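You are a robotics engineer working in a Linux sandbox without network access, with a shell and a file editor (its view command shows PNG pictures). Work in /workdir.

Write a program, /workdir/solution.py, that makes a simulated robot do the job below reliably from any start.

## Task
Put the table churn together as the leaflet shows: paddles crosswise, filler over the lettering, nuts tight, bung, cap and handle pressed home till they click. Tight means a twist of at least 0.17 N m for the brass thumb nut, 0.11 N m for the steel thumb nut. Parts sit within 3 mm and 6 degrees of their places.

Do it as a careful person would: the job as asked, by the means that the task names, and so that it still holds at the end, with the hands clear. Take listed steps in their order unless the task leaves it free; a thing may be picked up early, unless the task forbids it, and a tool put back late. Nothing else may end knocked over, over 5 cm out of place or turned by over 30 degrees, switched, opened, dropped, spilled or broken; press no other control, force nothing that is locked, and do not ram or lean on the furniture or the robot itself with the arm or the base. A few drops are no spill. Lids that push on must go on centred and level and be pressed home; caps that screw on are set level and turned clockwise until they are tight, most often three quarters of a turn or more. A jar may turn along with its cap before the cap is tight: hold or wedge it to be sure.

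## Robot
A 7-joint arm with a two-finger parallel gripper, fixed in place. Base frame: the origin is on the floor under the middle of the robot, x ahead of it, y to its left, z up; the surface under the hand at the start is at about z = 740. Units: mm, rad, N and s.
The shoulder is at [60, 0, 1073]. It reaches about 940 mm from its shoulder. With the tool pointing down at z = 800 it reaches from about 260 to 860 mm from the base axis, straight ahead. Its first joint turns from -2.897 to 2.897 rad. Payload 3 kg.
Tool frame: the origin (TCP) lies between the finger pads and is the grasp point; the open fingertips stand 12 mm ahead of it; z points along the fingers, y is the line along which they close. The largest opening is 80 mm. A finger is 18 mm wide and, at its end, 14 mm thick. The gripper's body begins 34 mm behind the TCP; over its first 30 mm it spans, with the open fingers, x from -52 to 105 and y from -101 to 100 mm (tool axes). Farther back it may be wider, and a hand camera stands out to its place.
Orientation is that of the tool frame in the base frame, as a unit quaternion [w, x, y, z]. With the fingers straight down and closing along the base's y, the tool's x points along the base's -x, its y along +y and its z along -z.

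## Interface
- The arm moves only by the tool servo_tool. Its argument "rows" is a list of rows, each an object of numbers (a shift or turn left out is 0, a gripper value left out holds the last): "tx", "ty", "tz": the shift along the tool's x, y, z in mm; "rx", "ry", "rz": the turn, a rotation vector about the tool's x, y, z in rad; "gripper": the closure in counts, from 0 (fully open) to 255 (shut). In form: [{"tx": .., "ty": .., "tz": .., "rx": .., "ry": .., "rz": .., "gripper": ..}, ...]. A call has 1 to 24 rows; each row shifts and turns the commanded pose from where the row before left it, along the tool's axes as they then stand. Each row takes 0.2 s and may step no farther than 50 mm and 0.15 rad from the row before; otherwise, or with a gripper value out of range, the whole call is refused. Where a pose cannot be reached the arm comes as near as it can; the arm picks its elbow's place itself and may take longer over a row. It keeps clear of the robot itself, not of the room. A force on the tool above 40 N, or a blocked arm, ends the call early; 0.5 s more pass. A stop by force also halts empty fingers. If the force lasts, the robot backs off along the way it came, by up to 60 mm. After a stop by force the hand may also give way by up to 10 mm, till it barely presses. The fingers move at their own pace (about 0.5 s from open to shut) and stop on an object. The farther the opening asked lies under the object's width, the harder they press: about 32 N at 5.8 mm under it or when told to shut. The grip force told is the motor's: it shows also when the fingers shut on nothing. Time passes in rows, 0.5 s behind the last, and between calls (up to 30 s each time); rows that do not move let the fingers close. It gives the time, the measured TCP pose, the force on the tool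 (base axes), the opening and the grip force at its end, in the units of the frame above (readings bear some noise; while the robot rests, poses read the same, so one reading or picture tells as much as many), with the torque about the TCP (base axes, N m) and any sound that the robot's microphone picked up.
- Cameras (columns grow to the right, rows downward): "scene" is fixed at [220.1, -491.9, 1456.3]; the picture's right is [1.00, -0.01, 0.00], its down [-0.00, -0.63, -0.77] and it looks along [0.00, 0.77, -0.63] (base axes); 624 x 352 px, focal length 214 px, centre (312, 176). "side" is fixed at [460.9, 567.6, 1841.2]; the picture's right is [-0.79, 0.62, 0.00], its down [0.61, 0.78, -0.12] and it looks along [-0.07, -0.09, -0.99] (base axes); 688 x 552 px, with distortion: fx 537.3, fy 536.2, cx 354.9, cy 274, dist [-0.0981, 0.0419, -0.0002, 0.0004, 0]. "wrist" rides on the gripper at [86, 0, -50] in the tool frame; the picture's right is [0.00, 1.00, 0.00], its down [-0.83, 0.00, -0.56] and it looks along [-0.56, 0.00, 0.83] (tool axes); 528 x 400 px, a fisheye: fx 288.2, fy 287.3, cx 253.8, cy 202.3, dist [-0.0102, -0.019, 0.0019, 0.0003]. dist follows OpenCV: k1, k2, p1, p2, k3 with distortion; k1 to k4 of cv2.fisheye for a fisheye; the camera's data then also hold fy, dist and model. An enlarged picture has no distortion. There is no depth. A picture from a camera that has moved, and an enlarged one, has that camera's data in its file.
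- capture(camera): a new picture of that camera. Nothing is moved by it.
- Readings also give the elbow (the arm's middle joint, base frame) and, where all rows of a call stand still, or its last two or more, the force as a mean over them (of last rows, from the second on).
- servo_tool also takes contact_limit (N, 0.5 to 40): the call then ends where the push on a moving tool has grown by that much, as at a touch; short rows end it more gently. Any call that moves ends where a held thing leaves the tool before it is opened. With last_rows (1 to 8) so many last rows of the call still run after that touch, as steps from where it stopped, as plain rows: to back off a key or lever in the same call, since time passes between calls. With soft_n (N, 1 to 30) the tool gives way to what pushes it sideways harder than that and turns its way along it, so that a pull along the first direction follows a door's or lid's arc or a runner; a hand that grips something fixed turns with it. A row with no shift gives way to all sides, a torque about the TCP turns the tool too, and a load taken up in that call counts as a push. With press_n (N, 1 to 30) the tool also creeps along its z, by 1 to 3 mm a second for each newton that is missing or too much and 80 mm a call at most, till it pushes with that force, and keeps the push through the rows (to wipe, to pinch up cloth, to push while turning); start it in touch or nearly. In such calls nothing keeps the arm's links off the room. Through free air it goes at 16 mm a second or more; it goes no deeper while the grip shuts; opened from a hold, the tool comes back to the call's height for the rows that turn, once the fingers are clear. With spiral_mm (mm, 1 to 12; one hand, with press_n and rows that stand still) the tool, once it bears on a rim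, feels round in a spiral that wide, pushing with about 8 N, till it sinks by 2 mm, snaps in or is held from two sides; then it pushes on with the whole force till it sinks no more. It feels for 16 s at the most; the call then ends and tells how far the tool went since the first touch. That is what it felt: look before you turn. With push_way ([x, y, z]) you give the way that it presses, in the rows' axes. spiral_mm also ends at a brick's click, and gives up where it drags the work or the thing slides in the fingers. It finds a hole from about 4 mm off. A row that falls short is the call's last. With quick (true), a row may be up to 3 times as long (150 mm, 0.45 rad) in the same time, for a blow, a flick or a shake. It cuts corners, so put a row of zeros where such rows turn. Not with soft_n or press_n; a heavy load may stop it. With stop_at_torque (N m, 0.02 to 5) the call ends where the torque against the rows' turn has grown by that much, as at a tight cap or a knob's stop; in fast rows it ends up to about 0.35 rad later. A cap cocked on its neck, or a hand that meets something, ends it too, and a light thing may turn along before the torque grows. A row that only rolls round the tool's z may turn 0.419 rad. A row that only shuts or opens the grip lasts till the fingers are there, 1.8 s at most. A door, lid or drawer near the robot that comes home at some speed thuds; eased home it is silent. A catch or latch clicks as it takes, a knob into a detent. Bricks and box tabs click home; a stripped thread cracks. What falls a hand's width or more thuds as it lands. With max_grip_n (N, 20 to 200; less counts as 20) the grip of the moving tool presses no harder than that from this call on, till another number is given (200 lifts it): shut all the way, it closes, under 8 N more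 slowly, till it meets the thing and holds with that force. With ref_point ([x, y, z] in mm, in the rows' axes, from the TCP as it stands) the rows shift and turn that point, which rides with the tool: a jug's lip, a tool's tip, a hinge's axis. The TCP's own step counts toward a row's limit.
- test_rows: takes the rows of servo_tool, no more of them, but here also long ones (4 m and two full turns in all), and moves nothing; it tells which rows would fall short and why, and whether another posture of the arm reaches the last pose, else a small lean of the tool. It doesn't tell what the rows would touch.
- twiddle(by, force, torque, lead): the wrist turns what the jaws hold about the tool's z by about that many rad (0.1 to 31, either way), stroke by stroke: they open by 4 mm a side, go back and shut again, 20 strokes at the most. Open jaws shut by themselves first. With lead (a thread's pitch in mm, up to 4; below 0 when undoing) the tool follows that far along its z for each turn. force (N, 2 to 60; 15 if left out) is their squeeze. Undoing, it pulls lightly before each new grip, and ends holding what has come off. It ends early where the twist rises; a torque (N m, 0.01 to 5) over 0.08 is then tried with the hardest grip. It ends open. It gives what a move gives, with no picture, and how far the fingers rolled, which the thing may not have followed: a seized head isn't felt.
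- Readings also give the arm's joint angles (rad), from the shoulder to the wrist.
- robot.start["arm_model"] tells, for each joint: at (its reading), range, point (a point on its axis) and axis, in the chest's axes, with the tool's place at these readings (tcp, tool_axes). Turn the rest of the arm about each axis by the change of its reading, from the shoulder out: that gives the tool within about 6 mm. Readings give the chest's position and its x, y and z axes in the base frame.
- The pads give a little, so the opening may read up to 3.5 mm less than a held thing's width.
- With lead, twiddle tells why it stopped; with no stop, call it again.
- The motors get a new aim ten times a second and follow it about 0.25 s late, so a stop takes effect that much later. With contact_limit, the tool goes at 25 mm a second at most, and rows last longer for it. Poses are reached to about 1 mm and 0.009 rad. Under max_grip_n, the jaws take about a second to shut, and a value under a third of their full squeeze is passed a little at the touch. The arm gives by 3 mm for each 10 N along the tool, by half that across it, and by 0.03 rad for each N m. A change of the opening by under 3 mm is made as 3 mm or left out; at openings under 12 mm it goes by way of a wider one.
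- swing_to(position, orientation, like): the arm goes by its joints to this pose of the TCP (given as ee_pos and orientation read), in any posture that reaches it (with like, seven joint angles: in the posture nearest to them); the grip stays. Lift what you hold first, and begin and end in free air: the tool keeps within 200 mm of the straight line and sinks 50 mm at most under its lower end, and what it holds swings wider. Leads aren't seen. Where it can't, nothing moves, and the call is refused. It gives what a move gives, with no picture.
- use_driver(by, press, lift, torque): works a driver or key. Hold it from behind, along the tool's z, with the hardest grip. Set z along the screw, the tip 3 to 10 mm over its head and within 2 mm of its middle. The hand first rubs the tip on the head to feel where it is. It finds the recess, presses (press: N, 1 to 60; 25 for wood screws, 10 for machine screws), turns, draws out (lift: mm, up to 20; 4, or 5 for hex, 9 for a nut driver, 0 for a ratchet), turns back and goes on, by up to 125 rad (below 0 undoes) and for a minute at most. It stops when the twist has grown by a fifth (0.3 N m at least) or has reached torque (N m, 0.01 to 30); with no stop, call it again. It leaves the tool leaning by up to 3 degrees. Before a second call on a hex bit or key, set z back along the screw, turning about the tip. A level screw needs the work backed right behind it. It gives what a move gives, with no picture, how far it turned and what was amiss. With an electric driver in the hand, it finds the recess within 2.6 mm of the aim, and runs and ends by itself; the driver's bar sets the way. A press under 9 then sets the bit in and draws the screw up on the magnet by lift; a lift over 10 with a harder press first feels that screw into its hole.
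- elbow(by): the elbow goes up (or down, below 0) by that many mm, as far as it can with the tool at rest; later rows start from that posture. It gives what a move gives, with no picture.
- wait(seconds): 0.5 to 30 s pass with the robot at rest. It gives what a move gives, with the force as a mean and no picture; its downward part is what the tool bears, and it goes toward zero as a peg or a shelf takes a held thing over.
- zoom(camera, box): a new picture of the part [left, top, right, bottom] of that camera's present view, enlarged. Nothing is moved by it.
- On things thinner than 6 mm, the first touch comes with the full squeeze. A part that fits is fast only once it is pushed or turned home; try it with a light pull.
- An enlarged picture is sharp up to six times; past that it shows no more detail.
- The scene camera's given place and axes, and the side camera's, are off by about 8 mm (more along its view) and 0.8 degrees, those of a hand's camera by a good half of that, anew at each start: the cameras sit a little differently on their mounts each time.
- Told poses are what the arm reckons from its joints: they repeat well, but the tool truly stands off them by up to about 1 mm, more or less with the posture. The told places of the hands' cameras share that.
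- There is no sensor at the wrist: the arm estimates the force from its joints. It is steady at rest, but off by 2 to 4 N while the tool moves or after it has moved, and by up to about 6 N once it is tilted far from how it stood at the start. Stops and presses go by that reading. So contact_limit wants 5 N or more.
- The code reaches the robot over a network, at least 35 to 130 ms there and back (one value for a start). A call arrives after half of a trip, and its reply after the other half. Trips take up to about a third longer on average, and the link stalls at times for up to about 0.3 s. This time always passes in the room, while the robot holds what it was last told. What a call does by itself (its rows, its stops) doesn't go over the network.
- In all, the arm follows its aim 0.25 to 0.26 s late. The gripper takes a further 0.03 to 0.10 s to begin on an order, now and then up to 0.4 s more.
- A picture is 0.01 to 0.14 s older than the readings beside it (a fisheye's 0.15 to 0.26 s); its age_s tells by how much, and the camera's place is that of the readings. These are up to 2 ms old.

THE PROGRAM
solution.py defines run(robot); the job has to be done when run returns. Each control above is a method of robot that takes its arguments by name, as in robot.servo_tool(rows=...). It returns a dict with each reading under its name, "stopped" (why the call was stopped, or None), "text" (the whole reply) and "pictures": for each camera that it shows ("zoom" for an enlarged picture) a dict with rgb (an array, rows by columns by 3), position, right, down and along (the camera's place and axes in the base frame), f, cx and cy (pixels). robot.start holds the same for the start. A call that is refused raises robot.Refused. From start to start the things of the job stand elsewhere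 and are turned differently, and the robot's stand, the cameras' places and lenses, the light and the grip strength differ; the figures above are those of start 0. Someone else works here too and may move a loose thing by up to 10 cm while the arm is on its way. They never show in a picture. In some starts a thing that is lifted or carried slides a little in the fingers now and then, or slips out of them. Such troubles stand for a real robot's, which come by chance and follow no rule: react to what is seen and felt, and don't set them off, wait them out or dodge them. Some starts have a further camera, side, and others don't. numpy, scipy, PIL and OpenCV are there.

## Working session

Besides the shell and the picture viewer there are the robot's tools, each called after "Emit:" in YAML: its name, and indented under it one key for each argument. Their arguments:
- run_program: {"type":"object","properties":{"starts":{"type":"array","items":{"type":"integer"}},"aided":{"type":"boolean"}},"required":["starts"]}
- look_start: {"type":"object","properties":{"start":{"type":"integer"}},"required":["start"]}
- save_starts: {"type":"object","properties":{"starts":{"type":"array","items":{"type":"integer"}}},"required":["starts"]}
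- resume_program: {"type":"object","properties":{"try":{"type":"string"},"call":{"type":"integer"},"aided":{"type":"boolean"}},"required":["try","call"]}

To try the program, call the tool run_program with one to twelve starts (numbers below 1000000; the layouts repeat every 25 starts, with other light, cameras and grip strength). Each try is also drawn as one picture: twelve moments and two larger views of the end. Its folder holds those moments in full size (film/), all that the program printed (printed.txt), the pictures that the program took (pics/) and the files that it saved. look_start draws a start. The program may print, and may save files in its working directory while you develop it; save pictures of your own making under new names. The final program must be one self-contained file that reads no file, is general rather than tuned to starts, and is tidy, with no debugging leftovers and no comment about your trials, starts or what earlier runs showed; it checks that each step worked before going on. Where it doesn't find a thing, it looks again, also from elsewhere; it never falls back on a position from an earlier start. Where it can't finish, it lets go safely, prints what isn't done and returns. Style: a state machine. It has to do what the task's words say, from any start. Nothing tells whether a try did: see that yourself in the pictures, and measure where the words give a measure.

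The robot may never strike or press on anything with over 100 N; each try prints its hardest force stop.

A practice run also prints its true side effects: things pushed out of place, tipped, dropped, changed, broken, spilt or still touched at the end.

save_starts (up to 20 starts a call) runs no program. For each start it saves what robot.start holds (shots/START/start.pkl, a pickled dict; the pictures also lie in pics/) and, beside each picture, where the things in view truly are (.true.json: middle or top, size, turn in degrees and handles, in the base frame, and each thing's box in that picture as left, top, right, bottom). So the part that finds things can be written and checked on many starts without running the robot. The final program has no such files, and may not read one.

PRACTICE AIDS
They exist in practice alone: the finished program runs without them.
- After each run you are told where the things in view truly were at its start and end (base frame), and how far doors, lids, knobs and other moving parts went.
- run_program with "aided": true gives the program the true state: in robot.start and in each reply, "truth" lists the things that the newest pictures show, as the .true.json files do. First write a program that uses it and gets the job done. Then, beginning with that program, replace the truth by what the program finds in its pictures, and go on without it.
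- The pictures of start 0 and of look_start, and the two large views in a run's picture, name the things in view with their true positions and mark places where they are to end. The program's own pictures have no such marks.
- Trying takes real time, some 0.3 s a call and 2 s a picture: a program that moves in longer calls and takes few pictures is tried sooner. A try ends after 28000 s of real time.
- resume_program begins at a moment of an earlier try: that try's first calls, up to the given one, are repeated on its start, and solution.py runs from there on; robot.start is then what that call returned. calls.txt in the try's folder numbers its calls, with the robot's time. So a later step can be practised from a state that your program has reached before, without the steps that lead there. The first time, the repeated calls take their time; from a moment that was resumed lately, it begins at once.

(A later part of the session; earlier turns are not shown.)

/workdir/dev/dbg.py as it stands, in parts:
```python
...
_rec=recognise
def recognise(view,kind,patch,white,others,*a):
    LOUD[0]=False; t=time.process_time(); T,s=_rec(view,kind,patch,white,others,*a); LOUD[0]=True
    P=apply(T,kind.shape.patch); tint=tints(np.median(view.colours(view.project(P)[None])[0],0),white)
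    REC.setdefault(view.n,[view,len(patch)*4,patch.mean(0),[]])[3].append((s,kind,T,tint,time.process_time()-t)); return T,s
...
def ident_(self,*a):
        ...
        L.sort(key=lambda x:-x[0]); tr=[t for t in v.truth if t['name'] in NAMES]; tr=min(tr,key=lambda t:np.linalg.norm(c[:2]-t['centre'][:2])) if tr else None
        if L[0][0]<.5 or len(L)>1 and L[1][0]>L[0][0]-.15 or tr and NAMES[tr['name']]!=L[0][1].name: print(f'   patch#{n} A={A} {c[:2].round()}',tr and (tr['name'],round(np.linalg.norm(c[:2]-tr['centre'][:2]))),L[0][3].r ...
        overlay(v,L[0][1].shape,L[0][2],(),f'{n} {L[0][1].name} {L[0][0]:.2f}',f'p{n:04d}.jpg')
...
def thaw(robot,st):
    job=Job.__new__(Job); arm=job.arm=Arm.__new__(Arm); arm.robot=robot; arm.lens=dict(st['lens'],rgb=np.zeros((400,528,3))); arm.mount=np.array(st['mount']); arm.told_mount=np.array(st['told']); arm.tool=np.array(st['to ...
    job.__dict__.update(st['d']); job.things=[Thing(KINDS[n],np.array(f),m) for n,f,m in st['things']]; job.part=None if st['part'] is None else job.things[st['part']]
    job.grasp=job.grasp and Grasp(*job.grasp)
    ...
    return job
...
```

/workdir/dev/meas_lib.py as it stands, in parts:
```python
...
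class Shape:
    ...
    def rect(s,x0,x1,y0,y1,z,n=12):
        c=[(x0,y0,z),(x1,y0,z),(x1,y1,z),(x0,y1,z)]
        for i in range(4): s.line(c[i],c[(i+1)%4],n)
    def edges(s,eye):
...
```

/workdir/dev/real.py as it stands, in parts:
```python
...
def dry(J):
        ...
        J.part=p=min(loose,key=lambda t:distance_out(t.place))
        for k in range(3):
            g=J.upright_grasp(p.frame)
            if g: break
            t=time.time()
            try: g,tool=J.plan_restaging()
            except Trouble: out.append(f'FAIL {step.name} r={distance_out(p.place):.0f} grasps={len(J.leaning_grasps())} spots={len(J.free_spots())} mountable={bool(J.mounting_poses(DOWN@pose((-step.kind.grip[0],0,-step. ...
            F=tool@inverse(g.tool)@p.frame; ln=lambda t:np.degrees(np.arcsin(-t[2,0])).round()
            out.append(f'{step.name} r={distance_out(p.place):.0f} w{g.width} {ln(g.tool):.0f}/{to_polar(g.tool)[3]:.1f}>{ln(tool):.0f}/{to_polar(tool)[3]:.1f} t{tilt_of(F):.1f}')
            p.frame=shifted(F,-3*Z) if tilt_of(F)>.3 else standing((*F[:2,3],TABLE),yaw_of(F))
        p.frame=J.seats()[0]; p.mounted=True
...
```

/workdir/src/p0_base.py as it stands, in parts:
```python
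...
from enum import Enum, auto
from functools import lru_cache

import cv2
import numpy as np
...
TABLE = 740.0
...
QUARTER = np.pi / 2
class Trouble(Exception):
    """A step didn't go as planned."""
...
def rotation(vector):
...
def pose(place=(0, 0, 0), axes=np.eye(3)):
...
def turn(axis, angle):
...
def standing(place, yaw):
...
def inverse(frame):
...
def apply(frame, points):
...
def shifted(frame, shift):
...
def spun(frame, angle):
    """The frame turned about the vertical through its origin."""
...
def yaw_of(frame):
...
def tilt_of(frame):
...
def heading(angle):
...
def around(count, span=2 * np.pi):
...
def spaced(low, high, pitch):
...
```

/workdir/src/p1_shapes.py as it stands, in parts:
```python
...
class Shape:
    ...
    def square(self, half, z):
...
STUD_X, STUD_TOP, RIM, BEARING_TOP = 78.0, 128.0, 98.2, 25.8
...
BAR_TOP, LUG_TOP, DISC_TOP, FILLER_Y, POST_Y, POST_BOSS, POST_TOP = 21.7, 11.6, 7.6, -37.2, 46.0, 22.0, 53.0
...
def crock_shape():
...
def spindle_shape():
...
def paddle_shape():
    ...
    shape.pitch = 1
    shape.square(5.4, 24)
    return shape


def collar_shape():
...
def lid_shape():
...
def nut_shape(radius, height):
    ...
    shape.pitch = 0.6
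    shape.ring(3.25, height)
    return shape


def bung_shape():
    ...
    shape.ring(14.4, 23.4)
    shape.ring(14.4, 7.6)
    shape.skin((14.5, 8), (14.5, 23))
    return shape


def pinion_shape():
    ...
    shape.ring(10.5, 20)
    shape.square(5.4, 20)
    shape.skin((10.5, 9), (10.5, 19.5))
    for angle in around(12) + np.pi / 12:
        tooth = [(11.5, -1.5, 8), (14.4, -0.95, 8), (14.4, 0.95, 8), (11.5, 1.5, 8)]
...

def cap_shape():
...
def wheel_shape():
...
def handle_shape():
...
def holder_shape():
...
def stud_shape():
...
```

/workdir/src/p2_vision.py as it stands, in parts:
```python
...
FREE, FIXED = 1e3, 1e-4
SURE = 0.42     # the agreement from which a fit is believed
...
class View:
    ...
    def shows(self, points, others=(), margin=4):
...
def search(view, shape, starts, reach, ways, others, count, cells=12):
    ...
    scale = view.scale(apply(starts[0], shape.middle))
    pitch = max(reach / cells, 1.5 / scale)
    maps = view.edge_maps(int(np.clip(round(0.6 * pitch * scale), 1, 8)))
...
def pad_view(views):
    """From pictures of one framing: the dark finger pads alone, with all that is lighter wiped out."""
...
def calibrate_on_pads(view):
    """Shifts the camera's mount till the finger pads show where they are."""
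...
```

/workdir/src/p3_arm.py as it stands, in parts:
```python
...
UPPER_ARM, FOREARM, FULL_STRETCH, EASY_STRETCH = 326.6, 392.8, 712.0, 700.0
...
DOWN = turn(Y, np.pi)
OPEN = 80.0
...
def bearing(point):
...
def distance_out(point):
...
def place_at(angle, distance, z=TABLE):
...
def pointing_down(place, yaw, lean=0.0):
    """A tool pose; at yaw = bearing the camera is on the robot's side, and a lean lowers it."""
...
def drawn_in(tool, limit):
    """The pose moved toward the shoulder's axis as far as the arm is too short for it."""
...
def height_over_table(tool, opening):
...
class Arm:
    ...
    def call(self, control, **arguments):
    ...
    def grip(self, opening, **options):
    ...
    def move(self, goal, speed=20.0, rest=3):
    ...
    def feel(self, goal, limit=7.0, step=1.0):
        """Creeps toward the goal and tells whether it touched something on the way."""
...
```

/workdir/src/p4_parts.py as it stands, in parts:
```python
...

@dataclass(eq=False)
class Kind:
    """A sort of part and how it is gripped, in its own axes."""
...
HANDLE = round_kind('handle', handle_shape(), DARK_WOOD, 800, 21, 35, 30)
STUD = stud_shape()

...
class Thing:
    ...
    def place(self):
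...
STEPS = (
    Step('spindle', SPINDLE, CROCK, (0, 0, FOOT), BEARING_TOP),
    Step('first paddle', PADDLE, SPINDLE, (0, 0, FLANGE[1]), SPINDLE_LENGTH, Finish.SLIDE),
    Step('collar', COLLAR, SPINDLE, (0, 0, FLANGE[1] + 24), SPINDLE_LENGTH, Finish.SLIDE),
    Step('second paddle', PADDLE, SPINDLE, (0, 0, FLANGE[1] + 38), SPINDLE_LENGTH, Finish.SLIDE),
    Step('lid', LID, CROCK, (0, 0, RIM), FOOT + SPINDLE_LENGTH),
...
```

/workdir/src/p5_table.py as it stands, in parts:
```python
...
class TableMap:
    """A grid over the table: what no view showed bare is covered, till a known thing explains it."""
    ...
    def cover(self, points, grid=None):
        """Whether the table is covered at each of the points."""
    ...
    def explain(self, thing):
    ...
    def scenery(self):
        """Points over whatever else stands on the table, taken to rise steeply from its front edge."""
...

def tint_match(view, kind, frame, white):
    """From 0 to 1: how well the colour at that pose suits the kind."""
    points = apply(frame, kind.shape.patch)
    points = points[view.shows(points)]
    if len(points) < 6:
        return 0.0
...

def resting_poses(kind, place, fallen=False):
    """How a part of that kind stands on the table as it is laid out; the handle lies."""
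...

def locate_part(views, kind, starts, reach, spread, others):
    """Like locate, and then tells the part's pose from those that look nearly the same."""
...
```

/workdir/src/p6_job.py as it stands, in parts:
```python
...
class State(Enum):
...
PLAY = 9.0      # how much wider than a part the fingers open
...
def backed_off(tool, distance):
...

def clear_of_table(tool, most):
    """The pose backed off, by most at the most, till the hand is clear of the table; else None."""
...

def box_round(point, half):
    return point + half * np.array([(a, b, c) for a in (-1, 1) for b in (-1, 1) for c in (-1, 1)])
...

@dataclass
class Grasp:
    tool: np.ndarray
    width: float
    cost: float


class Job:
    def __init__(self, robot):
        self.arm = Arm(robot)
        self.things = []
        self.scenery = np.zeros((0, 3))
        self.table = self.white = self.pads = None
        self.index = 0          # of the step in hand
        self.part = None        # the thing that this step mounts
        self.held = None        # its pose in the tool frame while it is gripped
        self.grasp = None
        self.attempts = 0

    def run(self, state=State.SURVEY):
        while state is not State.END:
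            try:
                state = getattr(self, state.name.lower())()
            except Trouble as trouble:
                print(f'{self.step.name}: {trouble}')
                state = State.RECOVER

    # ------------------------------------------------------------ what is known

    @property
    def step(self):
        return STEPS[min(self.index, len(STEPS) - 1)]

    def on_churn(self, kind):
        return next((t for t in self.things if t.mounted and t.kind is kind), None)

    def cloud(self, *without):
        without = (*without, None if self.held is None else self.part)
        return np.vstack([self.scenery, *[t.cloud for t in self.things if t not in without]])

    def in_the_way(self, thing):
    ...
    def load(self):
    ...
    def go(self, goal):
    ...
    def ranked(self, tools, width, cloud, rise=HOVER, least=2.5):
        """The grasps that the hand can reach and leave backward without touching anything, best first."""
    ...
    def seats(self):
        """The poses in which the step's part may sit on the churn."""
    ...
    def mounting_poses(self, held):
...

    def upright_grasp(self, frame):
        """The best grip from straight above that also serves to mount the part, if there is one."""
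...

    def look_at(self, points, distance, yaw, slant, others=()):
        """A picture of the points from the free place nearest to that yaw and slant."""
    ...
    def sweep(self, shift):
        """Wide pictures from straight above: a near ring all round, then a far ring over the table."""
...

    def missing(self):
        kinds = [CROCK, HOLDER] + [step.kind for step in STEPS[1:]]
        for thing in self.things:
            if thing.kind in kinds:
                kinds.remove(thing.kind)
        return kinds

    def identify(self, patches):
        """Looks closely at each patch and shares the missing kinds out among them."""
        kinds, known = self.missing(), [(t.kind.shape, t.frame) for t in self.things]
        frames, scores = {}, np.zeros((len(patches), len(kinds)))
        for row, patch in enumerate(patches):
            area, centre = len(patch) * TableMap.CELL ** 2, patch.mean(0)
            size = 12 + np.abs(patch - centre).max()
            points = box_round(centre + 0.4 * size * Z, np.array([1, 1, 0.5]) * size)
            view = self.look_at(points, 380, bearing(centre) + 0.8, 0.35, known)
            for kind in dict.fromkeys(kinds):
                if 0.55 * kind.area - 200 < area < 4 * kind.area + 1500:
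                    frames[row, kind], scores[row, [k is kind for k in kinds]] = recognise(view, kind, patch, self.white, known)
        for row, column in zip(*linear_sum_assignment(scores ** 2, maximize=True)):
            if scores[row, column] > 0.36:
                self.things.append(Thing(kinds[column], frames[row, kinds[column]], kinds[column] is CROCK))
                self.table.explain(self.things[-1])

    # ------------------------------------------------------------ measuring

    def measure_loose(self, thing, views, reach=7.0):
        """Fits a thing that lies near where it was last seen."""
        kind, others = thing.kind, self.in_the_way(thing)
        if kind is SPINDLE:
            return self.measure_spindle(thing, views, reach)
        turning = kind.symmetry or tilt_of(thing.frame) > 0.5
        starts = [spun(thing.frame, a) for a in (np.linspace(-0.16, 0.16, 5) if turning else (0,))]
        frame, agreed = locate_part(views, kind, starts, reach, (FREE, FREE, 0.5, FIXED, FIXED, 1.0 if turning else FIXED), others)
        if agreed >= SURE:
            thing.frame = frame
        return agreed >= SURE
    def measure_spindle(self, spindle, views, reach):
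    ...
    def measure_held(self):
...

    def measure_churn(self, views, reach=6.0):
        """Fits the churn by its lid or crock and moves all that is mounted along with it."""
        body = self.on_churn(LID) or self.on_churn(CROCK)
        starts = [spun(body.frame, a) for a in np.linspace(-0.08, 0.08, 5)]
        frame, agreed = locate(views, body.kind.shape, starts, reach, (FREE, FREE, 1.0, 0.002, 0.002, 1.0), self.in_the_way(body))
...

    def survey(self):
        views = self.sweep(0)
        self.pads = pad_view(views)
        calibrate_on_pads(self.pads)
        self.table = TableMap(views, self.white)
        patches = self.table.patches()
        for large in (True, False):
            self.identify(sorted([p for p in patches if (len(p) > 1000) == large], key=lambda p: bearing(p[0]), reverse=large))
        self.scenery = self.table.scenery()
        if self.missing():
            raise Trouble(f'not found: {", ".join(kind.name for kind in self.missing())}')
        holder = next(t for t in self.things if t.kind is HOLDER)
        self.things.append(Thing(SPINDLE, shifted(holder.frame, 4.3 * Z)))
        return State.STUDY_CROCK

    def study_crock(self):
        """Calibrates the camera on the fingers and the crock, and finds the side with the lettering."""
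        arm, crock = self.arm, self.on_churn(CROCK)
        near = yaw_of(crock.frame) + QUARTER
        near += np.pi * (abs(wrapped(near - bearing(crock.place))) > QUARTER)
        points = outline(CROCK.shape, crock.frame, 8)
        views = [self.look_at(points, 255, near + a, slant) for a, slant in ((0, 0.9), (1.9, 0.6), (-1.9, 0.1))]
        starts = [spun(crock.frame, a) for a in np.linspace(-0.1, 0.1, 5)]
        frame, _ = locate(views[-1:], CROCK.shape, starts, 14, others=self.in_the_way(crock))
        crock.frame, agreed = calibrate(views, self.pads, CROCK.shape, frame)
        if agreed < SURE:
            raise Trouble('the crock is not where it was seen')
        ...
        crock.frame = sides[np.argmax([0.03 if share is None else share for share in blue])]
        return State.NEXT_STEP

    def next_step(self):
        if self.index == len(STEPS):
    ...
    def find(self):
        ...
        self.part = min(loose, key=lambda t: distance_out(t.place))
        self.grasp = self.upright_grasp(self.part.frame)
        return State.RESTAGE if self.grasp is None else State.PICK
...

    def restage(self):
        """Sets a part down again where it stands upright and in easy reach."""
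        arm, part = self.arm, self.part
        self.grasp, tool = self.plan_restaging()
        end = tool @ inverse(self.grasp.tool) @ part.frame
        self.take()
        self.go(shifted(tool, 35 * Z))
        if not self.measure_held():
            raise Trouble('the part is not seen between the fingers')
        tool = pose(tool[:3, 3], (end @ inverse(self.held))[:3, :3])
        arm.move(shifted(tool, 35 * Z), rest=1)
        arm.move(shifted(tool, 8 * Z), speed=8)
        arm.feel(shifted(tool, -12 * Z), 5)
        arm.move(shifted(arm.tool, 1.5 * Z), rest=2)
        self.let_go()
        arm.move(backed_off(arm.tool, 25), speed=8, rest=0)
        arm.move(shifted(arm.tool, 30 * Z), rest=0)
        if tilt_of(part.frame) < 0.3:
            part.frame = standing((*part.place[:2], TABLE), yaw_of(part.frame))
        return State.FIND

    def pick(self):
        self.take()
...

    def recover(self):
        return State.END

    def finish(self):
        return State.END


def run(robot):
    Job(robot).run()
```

View /workdir/pics/m.png

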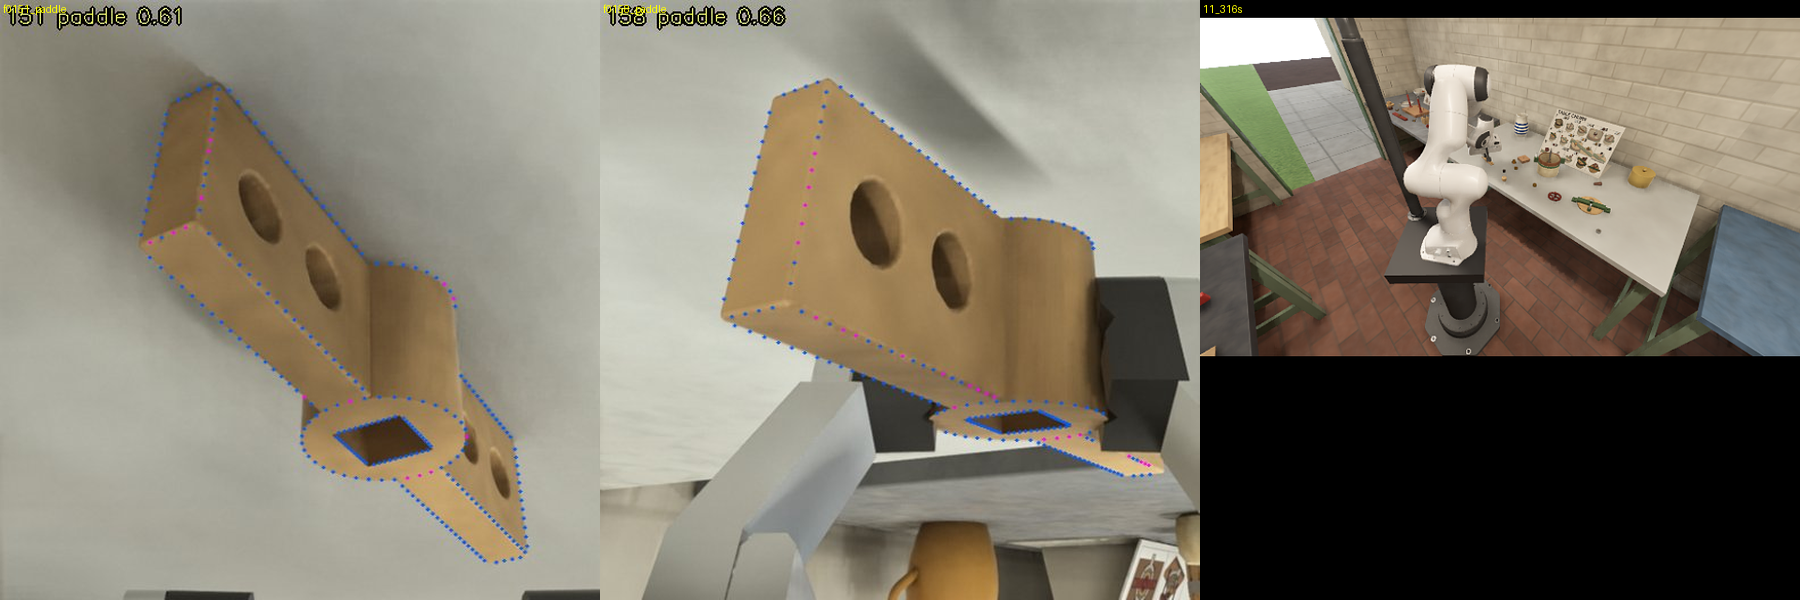

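```bash
cd /workdir; python3 - <<'E'
p='src/p4_parts.py'; s=open(p).read()
a=s.index("@dataclass(eq=False)\nclass Kind"); b=s.index("STUD = stud_shape()")
s=s[:a]+'''@dataclass
class Pinch:
    """Where a leaning hand may take a part; with no axis to close along, the part is round there."""
    point: tuple
    width: float
    axis: np.ndarray = None
    play: float = 0.0       # how far off that axis the fingers may close on an upright part


@dataclass(eq=False)
class Kind:
    """A sort of part and how it is gripped, in its own axes."""
    name: str
    shape: Shape
    tint: tuple             # of its main body, against the table's colour
    area: float             # that it covers on the table
    symmetry: int = 0       # how often it matches itself in a turn; 0 if it is round
    width: float = 0.0      # between the fingers, for a grip from straight above
    grip: tuple = (0, 0)    # (x, z) of the tool's point in that grip
    grip_turns: int = 24    # how many ways round the fingers may take it so
    pinches: tuple = ()
    falls: tuple = ()       # (pitch, roll) of the other attitudes in which it comes to rest
    likeness: tuple = ()    # turns after which it looks nearly the same

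    def turns(self, count):
        """So many turns to the full circle, as far as they differ for this kind."""
        return around(max(1, count // self.symmetry), 2 * np.pi / self.symmetry) if self.symmetry else np.zeros(1)


def round_kind(name, shape, tint, area, width, grip, waist, falls, symmetry=0, likeness=()):
    return Kind(name, shape, tint, area, symmetry, width, (0, grip), 24, (Pinch((0, 0, waist), width),), falls, likeness)


PALE_WOOD, DARK_WOOD, BRASS, STEEL = (0.16, 0.3, -0.1), (0.46, 0.32, -0.9), (0.25, 0.65, -0.5), (0.03, 0.03, -0.4)
ON_SIDE, ON_HEAD = (QUARTER, 0), (np.pi, 0)
CROCK = Kind('crock', crock_shape(), (0.5, 0.42, -0.9), 14000, 2)
HOLDER = Kind('spindle holder', holder_shape(), (0.3, 0.28, -0.45), 3700, 4)
SPINDLE = Kind('spindle', spindle_shape(), STEEL, 1500, 4, 10, (0, 128), 4,
               (Pinch((0, 0, 120), 10, X), Pinch((0, 0, 120), 10, Y)), ((1.61, 0),))
PADDLE = Kind('paddle', paddle_shape(), PALE_WOOD, 1300, 2, 24, (0, 22), 2,
              (Pinch((0, 0, 16), 24, Y, 0.5), *[Pinch((x, 0, 12), *way) for x in (-36, 36) for way in ((8, Y), (24, Z))]),
              ((QUARTER, QUARTER), (QUARTER, QUARTER + 0.16), (QUARTER, QUARTER - 0.16), ON_SIDE))
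LID = Kind('lid', lid_shape(), PALE_WOOD, 13500, 1, 26, (30, 21.5), 2,
           (Pinch((20, 0, 20), 26, Y), Pinch((-20, 0, 20), 26, Y), Pinch((0, POST_Y, 34), 8)))
WHEEL = Kind('wheel', wheel_shape(), (0.8, 0.15, -1.0), 3600, 1, 20, (0, 21), 2,
             (Pinch((0, 0, 19), 20, Y, 0.5),), (), (-QUARTER, QUARTER, np.pi))
COLLAR = round_kind('collar', collar_shape(), DARK_WOOD, 550, 25.8, 15, 7, (ON_SIDE,))
BRASS_NUT = round_kind('brass nut', nut_shape(11.2, 14), BRASS, 420, 22, 16, 8, (ON_SIDE, ON_HEAD))
STEEL_NUT = round_kind('steel nut', nut_shape(10.5, 12), STEEL, 370, 20.5, 15, 7, (ON_SIDE, ON_HEAD))
BUNG = round_kind('bung', bung_shape(), PALE_WOOD, 680, 29, 24, 16, (ON_SIDE, ON_HEAD))
PINION = round_kind('pinion', pinion_shape(), BRASS, 600, 21, 22, 15, (ON_SIDE, (1.85, 0), ON_HEAD), 4, (-np.pi / 6, np.pi / 6))
CAP = round_kind('cap', cap_shape(), (0.2, 0.1, -1.3), 280, 18, 16, 8, (ON_SIDE, ON_HEAD))
HANDLE = round_kind('handle', handle_shape(), DARK_WOOD, 800, 21, 35, 30, ((1.46, 0),))
'''+s[b:]
open(p,'w').write(s)

p='src/p1_shapes.py'; s=open(p).read()
s=s.replace('''    shape.ring(3.25, height)
''','''    shape.ring(3.25, height)
    shape.ring(3.25, 0)
    shape.ring(6, 0)
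''')
s=s.replace('''    shape.square(5.4, 24)
''','''    shape.square(5.4, 24)
    shape.square(5.4, 0)
''')
s=s.replace('''    shape.ring(14.4, 7.6)
''','''    shape.ring(14.4, 7.6)
    shape.ring(9.5, 0)
''')
s=s.replace('''    shape.square(5.4, 20)
''','''    shape.square(5.4, 20)
    shape.square(5.4, 0)
''')
open(p,'w').write(s)

p='src/p5_table.py'; s=open(p).read()
a=s.index("def resting_poses("); b=s.index("def locate_part(")
s=s[:a]+'''def on_table(kind, frame):
    """The pose raised or lowered till the part touches the table."""
    return shifted(frame, (TABLE - apply(frame, kind.shape.cloud)[:, 2].min()) * Z)


def resting_poses(kind, place, pitch, roll):
    """The part in that attitude, turned all ways, with its middle over the place."""
    frame = turn(Y, pitch) @ turn(Z, roll)
    frame = on_table(kind, shifted(frame, -apply(frame, kind.shape.middle)))
    count = max(24, round(np.ptp(kind.shape.cloud, axis=0).max() / 2))
    return [standing(place * (1, 1, 0), a) @ frame for a in (kind.turns(count) if pitch in (0, np.pi) else around(count))]


def freedom(kind, frame):
    """How far a fit may shift and turn a part that rests on the table."""
    if abs(frame[2, 2]) < 0.99:
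        return FREE, FREE, 1.0, 0.05, 0.05, 0.3
    return FREE, FREE, 0.5, FIXED, FIXED, 1.0 if kind.symmetry else FIXED


'''+s[b:]
a=s.index("def recognise(")
s=s[:a]+'''def recognise(view, kind, patch, white, others, fallen):
    """The best pose of that kind within the patch, and how well edges and colour bear it out."""
    reach = 7 + np.sqrt(max(len(patch) * TableMap.CELL ** 2 - 1.5 * kind.area, 0.003 * kind.area))
    attitudes = [(0, 0), *kind.falls] if fallen or kind is HANDLE else [(0, 0)]
    starts = [resting_poses(kind, patch.mean(0), *attitude) for attitude in attitudes[kind is SPINDLE:]]
    frame, agreed = max((locate_part([view], kind, poses, reach, freedom(kind, poses[0]), others) for poses in starts),
                        key=lambda item: item[1], default=(None, 0.0))
    return frame, agreed and agreed * (0.6 + 0.4 * tint_match(view, kind, frame, white))


'''
s=s.replace('''    points = apply(frame, kind.shape.patch)
    points = points[view.shows(points)]
''','''    points = apply(frame, kind.shape.patch)
    points = points[view.shows(points)]
''')
open(p,'w').write(s)

p='src/p6_job.py'; s=open(p).read()
a=s.index("    def upright_grasp"); b=s.index("    def look_at")
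s=s[:a]+'''    def direct_grasp(self, frame):
        """The best grasp of the part in that pose that also serves to mount it, if there is one."""
        kind, grasps = self.part.kind, []
        if tilt_of(frame) < 0.15:
            tools = [frame @ pose((x, 0, kind.grip[1])) @ turn(Z, a) @ DOWN
                     for x in {kind.grip[0], -kind.grip[0]} for a in around(kind.grip_turns)]
            grasps = self.ranked(tools, kind.width, self.cloud(self.part))
        elif kind is SPINDLE:
            grasps = [grasp for grasp in self.leaning_grasps(frame) if grasp.tool[:3, 2] @ frame[:3, 2] < -0.6]
        return next((grasp for grasp in grasps if self.mounting_poses(inverse(grasp.tool) @ frame)), None)

    def leaning_grasps(self, frame):
        """The free grasps of the part in that pose, with the fingers closing level."""
        grasps, body = [], apply(frame, self.part.kind.shape.cloud)
        for pinch in self.part.kind.pinches:
            centre = apply(frame, pinch.point)
            across = np.cross(Z, frame[:3, 2]) if pinch.axis is None else frame[:3, :3] @ pinch.axis
            if abs(across[2]) > 0.72:
                continue
            play = spaced(-pinch.play, pinch.play, 0.25) if tilt_of(frame) < 0.15 else [0]
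            yaws = [np.arctan2(across[1], across[0]) + side * QUARTER + a for side in (-1, 1) for a in play]
            yaws = around(24) if np.linalg.norm(across) < 0.2 else yaws
            tools = [clear_of_table(pointing_down(centre, yaw, lean)) for yaw in yaws for lean in spaced(-0.9, 0.9, 0.1)]
            cloud = np.vstack([self.cloud(self.part), body[np.linalg.norm(body - centre, axis=1) > 25]])
            grasps += self.ranked([tool for tool in tools if tool is not None], pinch.width, cloud, 25)
        return sorted(grasps, key=lambda grasp: grasp.cost)

    def free_spots(self):
        """Places in easy reach where the part may be set down, the roomiest first."""
        shape = self.part.kind.shape
        reach = np.linalg.norm(shape.cloud - shape.middle, axis=1).max() + 12
        cloud, ring = self.cloud(self.part)[:, :2], np.array([heading(a) for a in around(16)])
        spots = [place_at(a, r) for a in spaced(-1.3, 2.1, 0.08) for r in spaced(440, 720, 40)]
        spots = [spot for spot in spots if not self.table.cover(spot + (reach + 50) * ring).any()]
        rooms = np.array([np.linalg.norm(cloud - spot[:2], axis=1).min() - reach for spot in spots])
        costs = [abs(distance_out(spot) - 590) + 0.3 * np.linalg.norm(spot - self.part.place) for spot in spots]
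        return [spots[i] for i in np.argsort(costs - 4 * np.minimum(rooms, 80)) if rooms[i] > 0]

    def set_downs(self, frame, spots, right_it):
        """Grasps of the part in that pose, each with a pose on the table to which it brings the part."""
        kind, cloud, options = self.part.kind, self.cloud(self.part), []
        for grasp in self.leaning_grasps(frame):
            for tipped, cost in righted(kind, frame, grasp.tool[:3, 1]) if right_it else [(frame, 0)]:
                tipped = on_table(kind, tipped)
                tool = tipped @ inverse(frame) @ grasp.tool
                if height_over_table(tool, OPEN) > -1 and tilt_of(tool @ DOWN) < 1.0:
                    options.append((cost + grasp.cost + 30 * tilt_of(tool @ DOWN) ** 2, grasp, tipped))
        for _, grasp, tipped in sorted(options, key=lambda option: option[0])[:4]:
            held = inverse(grasp.tool) @ frame
            for spot in spots:
                centred = shifted(tipped, -apply(tipped, kind.shape.middle) * (1, 1, 0))
                tools = [standing((*spot[:2], 3), a) @ centred @ inverse(held) for a in around(12)]
                for end in self.ranked(tools, grasp.width, cloud, 25)[:4]:
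                    yield grasp, shifted(end.tool @ held, -3 * Z)

    def plan_restaging(self):
        """A grasp and a new pose on the table: nearer to upright, or else one from which that can be had."""
        kind, frame, spots = self.part.kind, self.part.frame, self.free_spots()[:10]
        for grasp, end in self.set_downs(frame, spots, True):
            if tilt_of(end) > 0.5 or self.direct_grasp(settled(kind, end)):
                return grasp, end
        for grasp, end in islice(self.set_downs(frame, spots, False), 16):
            if self.direct_grasp(end) or next(self.set_downs(end, spots[:3], True), None):
                return grasp, end
        raise Trouble('there is no way to take the part')

'''+s[b:]
a=s.index("def clear_of_table("); b=s.index("def box_round(")
s=s[:a]+'''def clear_of_table(tool):
    """The grasp backed off till the hand is clear of the table, or None if that loses the part."""
    back = max(3, (2.6 - height_over_table(tool, OPEN)) / -tool[2, 2])
    return backed_off(tool, back) if back < 11 else None


def righted(kind, frame, closing):
    """The poses nearer to upright that a turn about the fingers' closing axis gives, with their costs."""
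    def raised(way, short=0.0):
        angle = np.arctan2(np.cross(way, Z) @ closing, way[2])
        return pose(axes=rotation((angle - np.sign(angle) * min(short, abs(angle))) * closing)) @ frame

    axis = frame[:3, 2]
    if kind is SPINDLE:
        return []
    if abs(axis @ closing) > 0.7:
        return [(raised(side * frame[:3, 0]), 0) for side in (-1, 1)]
    if axis[2] < -0.6:
        return [(raised(side * np.cross(closing, axis), short), 200 * short) for side in (-1, 1) for short in (0, 0.2)]
    return [(raised(axis, short), 200 * short) for short in (0, 0.15)]


def settled(kind, frame):
    """The pose that a part takes when it is let go on the table."""
    return standing((*frame[:2, 3], TABLE), yaw_of(frame)) if tilt_of(frame) < 0.5 else on_table(kind, frame)


'''+s[b:]
s=s.replace("self.upright_grasp(self.part.frame)","self.direct_grasp(self.part.frame)")
a=s.index("    def restage(self)"); b=s.index("    def pick(self)")
s=s[:a]+'''    def restage(self):
        """Sets the part down again, nearer to upright or in easier reach."""
        arm, part = self.arm, self.part
        self.grasp, end = self.plan_restaging()
        self.take()
        self.go(shifted(end @ inverse(self.held), 30 * Z))
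        if not self.measure_held():
            raise Trouble('the part is not seen between the fingers')
        if part.kind.symmetry == 0:
            end = end @ turn(Z, yaw_of(inverse(end) @ arm.tool @ self.held))
        tool = end @ inverse(self.held)
        arm.move(shifted(tool, max(8, 5 - height_over_table(tool, arm.opening)) * Z), speed=10)
        arm.feel(shifted(tool, -6 * Z), 5)
        arm.move(shifted(arm.tool, 1.2 * Z), rest=2)
        self.let_go()
        part.frame = settled(part.kind, part.frame)
        arm.move(backed_off(arm.tool, 25), speed=8, rest=0)
        arm.move(shifted(arm.tool, 30 * Z), rest=0)
        return State.FIND

'''+s[b:]
a=s.index("        if kind is SPINDLE:\n            return self.measure_spindle"); b=s.index("        if agreed >= SURE:\n            thing.frame = frame")
s=s[:a]+'''        if kind is SPINDLE and tilt_of(thing.frame) < 0.5:
            return self.measure_spindle(thing, views, reach)
        spread, middle = freedom(kind, thing.frame), standing(apply(thing.frame, kind.shape.middle), 0)
        starts = [middle @ turn(Z, a) @ inverse(middle) @ thing.frame for a in (spaced(-0.16, 0.16, 0.04) if spread[5] > FIXED else [0])]
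        frame, agreed = locate_part(views, kind, starts, reach, spread, others)
'''+s[b:]
# stock taking
a=s.index("    def missing(self)"); b=s.index("    # ------------------------------------------------------------ measuring")
s=s[:a]+'''    def missing(self):
        kinds = [CROCK, HOLDER] + [step.kind for step in STEPS]
        for thing in self.things:
            kinds.remove(thing.kind)
        return kinds

    def identify(self, patches):
        """Looks closely at each patch and shares the missing kinds out among them."""
        kinds, known = self.missing(), [(t.kind.shape, t.frame) for t in self.things]
        frames, scores = {}, np.zeros((len(patches), len(kinds)))
        for row, patch in enumerate(patches):
            area, centre = len(patch) * TableMap.CELL ** 2, patch.mean(0)
            fitting = [kind for kind in dict.fromkeys(kinds) if 0.55 * kind.area - 200 < area < 4 * kind.area + 1500 * self.surveys ** 2]
            if fitting:
                size = 12 + np.abs(patch - centre).max()
                points = box_round(centre + 0.4 * size * Z, np.array([1, 1, 0.5]) * size)
                view = self.look_at(points, 380, bearing(centre) + 0.8, 0.35, known)
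            for kind in fitting:
                frames[row, kind], scores[row, [k is kind for k in kinds]] = recognise(
                    view, kind, patch, self.white, known, self.surveys > 1)
        for row, column in zip(*linear_sum_assignment(scores ** 2, maximize=True)):
            if scores[row, column] > 0.36:
                self.things.append(Thing(kinds[column], frames[row, kinds[column]], kinds[column] is CROCK))
                self.table.explain(self.things[-1])

    def follow_churn(self):
        """Finds the churn again, wherever within a hand's width it now stands."""
        crock = self.on_churn(CROCK)
        view = self.look_at(box_round(crock.place + RIM * Z, np.array([190, 190, 10])), 380, bearing(crock.place) + 0.8, 0.1)
        if not (self.measure_churn([view]) or self.measure_churn([view], 120, 0.9)):
            raise Trouble('the churn is not found')

'''+s[b:]
a=s.index("    def survey(self)"); b=s.index("    def study_crock")
s=s[:a]+'''    def survey(self):
        """Maps the table and finds each thing that is not known or no longer where it was."""
        views = self.sweep(0.13 * (self.surveys % 3))
        self.surveys += 1
        if not self.calibrated:
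            self.pads = pad_view(views)
            calibrate_on_pads(self.pads)
        self.table = TableMap(views, self.white)
        if self.on_churn(CROCK):
            self.follow_churn()
        gone = [t for t in self.things if not t.mounted and self.table.cover(t.cloud).mean() < 0.6]
        self.things = [t for t in self.things if t not in gone]
        for thing in self.things:
            self.table.explain(thing)
        patches = self.table.patches()
        patches += [footprint(t) for t in gone if not self.table.cover(t.cloud).any()]
        for large in (True, False):
            self.identify(sorted([p for p in patches if (len(p) > 1000) == large], key=lambda p: bearing(p[0]), reverse=large))
        self.scenery = self.table.scenery()
        if SPINDLE in self.missing() and HOLDER not in self.missing():
            self.things.append(Thing(SPINDLE, shifted(next(t for t in self.things if t.kind is HOLDER).frame, 4.3 * Z)))
        if self.missing():
            raise Trouble(f'not found: {", ".join(kind.name for kind in self.missing())}')
        return State.FIND if self.calibrated else State.STUDY_CROCK

'''+s[b:]
s=s.replace("        return State.NEXT_STEP\n\n    def next_step","        self.calibrated = True\n        return State.NEXT_STEP\n\n    def next_step")
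s=s.replace("        self.attempts = 0\n\n    def run","        self.attempts = self.surveys = 0\n        self.calibrated = False\n\n    def run")
s=s.replace("def measure_churn(self, views, reach=6.0):","def measure_churn(self, views, reach=6.0, swing=0.08):").replace("starts = [spun(body.frame, a) for a in np.linspace(-0.08, 0.08, 5)]","starts = [spun(body.frame, a) for a in spaced(-swing, swing, 0.04)]")
a=s.index("    def recover(self)"); b=s.index("    def finish(self)")
s=s[:a]+'''    def recover(self):
        """Gets the hand clear, then tries again with the part in hand or looks for it anew."""
        arm = self.arm
        self.attempts += 1
        if self.attempts > 7:
            return State.FINISH
        arm.call('wait', seconds=1.5)
        holding = self.held is not None and abs(arm.opening - self.grasp.width) < 5
        if not holding:
            self.held = None
            arm.grip(max(arm.opening, self.grasp.width if self.grasp else 0) + PLAY)
        arm.move(drawn_in(shifted(arm.tool, np.clip(TABLE + 240 - arm.tool[2, 3], 0, 90) * Z), FULL_STRETCH), speed=10, rest=0)
        if holding:
            return State.MOUNT
        if self.part in self.things and not self.part.mounted:
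            self.things.remove(self.part)
        return State.SURVEY

'''+s[b:]
open(p,'w').write(s)
p='src/p5_table.py'; s=open(p).read()
s=s.replace('''def tint_match(''','''def footprint(thing):
    """The table's cells under a thing."""
    cells = np.unique(np.round(thing.cloud[:, :2] / TableMap.CELL), axis=0)
    return np.c_[cells * TableMap.CELL, np.full(len(cells), TABLE)]


def tint_match(''')
open(p,'w').write(s)
p='src/p0_base.py'; s=open(p).read(); s=s.replace("from functools import lru_cache\n","from functools import lru_cache\nfrom itertools import islice\n"); open(p,'w').write(s)
p='src/p2_vision.py'; s=open(p).read()
s=s.replace("    pitch = max(reach / cells, 1.5 / scale)","    pitch = max(min(reach / cells, 3.0), 1.5 / scale)")
open(p,'w').write(s)
p='dev/dbg.py'; s=open(p).read()
s=s.replace("    job.__dict__.update(st['d']);","    job.surveys=1; job.calibrated=True; job.__dict__.update(st['d']);")
s=s.replace("    P=apply(T,kind.shape.patch);","    if T is None: return T,s\n    P=apply(T,kind.shape.patch);")
s=s.replace("if L[0][0]<.5 or len(L)>1","if self.surveys>1 or L[0][0]<.5 or len(L)>1").replace("""f'{k.name}={s:.2f}' for s,k,*_ in L[:3]""","""f'{k.name}={s:.2f}/t{tilt_of(T):.1f}' for s,k,T,*_ in L[:3]""")
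open(p,'w').write(s)
for p in ('dev/real.py',):
    s=open(p).read()
    s=s.replace("J.upright_grasp","J.direct_grasp").replace("try: g,tool=J.plan_restaging()","try: g,F=J.plan_restaging()").replace("F=tool@inverse(g.tool)@p.frame;","tool=F@inverse(p.frame)@g.tool;").replace("J.leaning_grasps()","J.leaning_grasps(p.frame)").replace("p.frame=shifted(F,-3*Z) if tilt_of(F)>.3 else standing((*F[:2,3],TABLE),yaw_of(F))","p.frame=settled(p.kind,F)").replace("range(3):","range(4):")
    open(p,'w').write(s)
E
cd dev; python3 real.py 013; cat > falls.py <<'E'
from real import *
rng=np.random.default_rng(int(sys.argv[2]) if len(sys.argv)>2 else 0)
for i,step in enumerate(STEPS):
    for att in step.kind.falls:
        J=load(sys.argv[1]); J.index=i
        for J.index in range(i):
            p=[t for t in J.things if t.kind is J.step.kind and not t.mounted][0]; p.frame=J.seats()[0]; p.mounted=True
        J.index=i; J.part=p=[t for t in J.things if t.kind is step.kind and not t.mounted][0]
        sp=J.free_spots(); R=resting_poses(p.kind,sp[rng.integers(len(sp))],*att); p.frame=R[rng.integers(len(R))]; out=[]; t=time.time()
        for k in range(5):
            g=J.direct_grasp(p.frame)
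            if g: out.append(f'ok {tilt_of(g.tool@DOWN):.1f}'); break
            try: g,F=J.plan_restaging()
            except Trouble: out.append('FAIL'); break
            tool=F@inverse(p.frame)@g.tool; ln=lambda t:np.degrees(np.arcsin(-t[2,0])).round()
            out.append(f'w{g.width} {ln(g.tool):.0f}>{ln(tool):.0f} t{tilt_of(F):.2f}'); p.frame=settled(p.kind,F)
        print(step.name,np.round(att,2),out,f'{time.time()-t:.0f}s',flush=True)
E
timeout 400 python3 falls.py 013
```

```text
013 ['second paddle r=831 w24 17/0.6>17/0.4 t0.0', 'handle r=787 w21 29/-0.6>29/0.4 t1.5', 'handle r=581 w21 29/3.6>-55/-1.1 t0.0']
spindle [1.61 0.  ] ['FAIL'] 2s
first paddle [1.57 1.57] ['w24 -46>44 t1.57', 'w24 0>0 t1.57', 'w24 0>0 t1.57', 'w24 0>0 t1.57', 'w24 0>0 t1.57'] 2s
first paddle [1.57 1.73] ['w24 0>0 t1.57', 'w24 -29>52 t1.57', 'w24 0>-0 t1.57', 'w24 0>-0 t1.57', 'w24 0>-0 t1.57'] 2s
first paddle [1.57 1.41] ['w24 29>-52 t1.57', 'w24 0>-0 t1.57', 'w24 0>-0 t1.57', 'w24 0>-0 t1.57', 'w24 0>-0 t1.57'] 3s
first paddle [1.57 0.  ] ['w24 0>0 t1.57', 'w24 0>0 t1.57', 'w24 0>0 t1.57', 'w24 0>0 t1.57', 'w24 0>0 t1.57'] 6s
collar [1.57 0.  ] ['w25.8 -6>-6 t1.57', 'w25.8 -52>30 t0.15', 'ok 0.0'] 2s
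second paddle [1.57 1.57] ['w24 0>0 t1.57', 'w24 34>-56 t1.57', 'w24 0>0 t1.57', 'w24 0>0 t1.57', 'w24 0>0 t1.57'] 3s
second paddle [1.57 1.73] ['w24 0>0 t1.57', 'w24 -29>52 t1.57', 'w24 0>0 t1.57', 'w24 0>0 t1.57', 'w24 0>0 t1.57'] 2s
second paddle [1.57 1.41] ['w24 0>0 t1.57', 'w24 -29>52 t1.57', 'w24 0>0 t1.57', 'w24 0>0 t1.57', 'w24 0>0 t1.57'] 3s
second paddle [1.57 0.  ] ['w24 0>0 t1.57', 'w24 0>0 t1.57', 'w24 0>0 t1.57', 'w24 0>0 t1.57', 'w24 0>0 t1.57'] 3s
first brass nut [1.57 0.  ] ['w22 34>-47 t0.15', 'ok 0.0'] 1s
first brass nut [3.14 0.  ] ['FAIL'] 10s
second brass nut [1.57 0.  ] ['w22 -52>30 t0.15', 'ok 0.0'] 1s
second brass nut [3.14 0.  ] ['FAIL'] 14s
bung [1.57 0.  ] ['w29 -46>36 t0.15', 'ok 0.0'] 1s
bung [3.14 0.  ] ['w29 29>-50 t1.77', 'FAIL'] 7s
pinion [1.57 0.  ] ['w21 0>0 t1.57', 'w21 34>-56 t0.00', 'ok 0.0'] 1s
pinion [1.85 0.  ] ['FAIL'] 4s
pinion [3.14 0.  ] ['FAIL'] 7s
cap [1.57 0.  ] ['w18 29>-53 t0.15', 'ok 0.0'] 1s
cap [3.14 0.  ] ['w18 29>-50 t1.77', 'FAIL'] 3s
steel nut [1.57 0.  ] ['w20.5 -52>30 t0.15', 'ok 0.0'] 1s
steel nut [3.14 0.  ] ['FAIL'] 8s
handle [1.46 0.  ] ['w21 -40>44 t0.00', 'ok 0.0'] 1s
```

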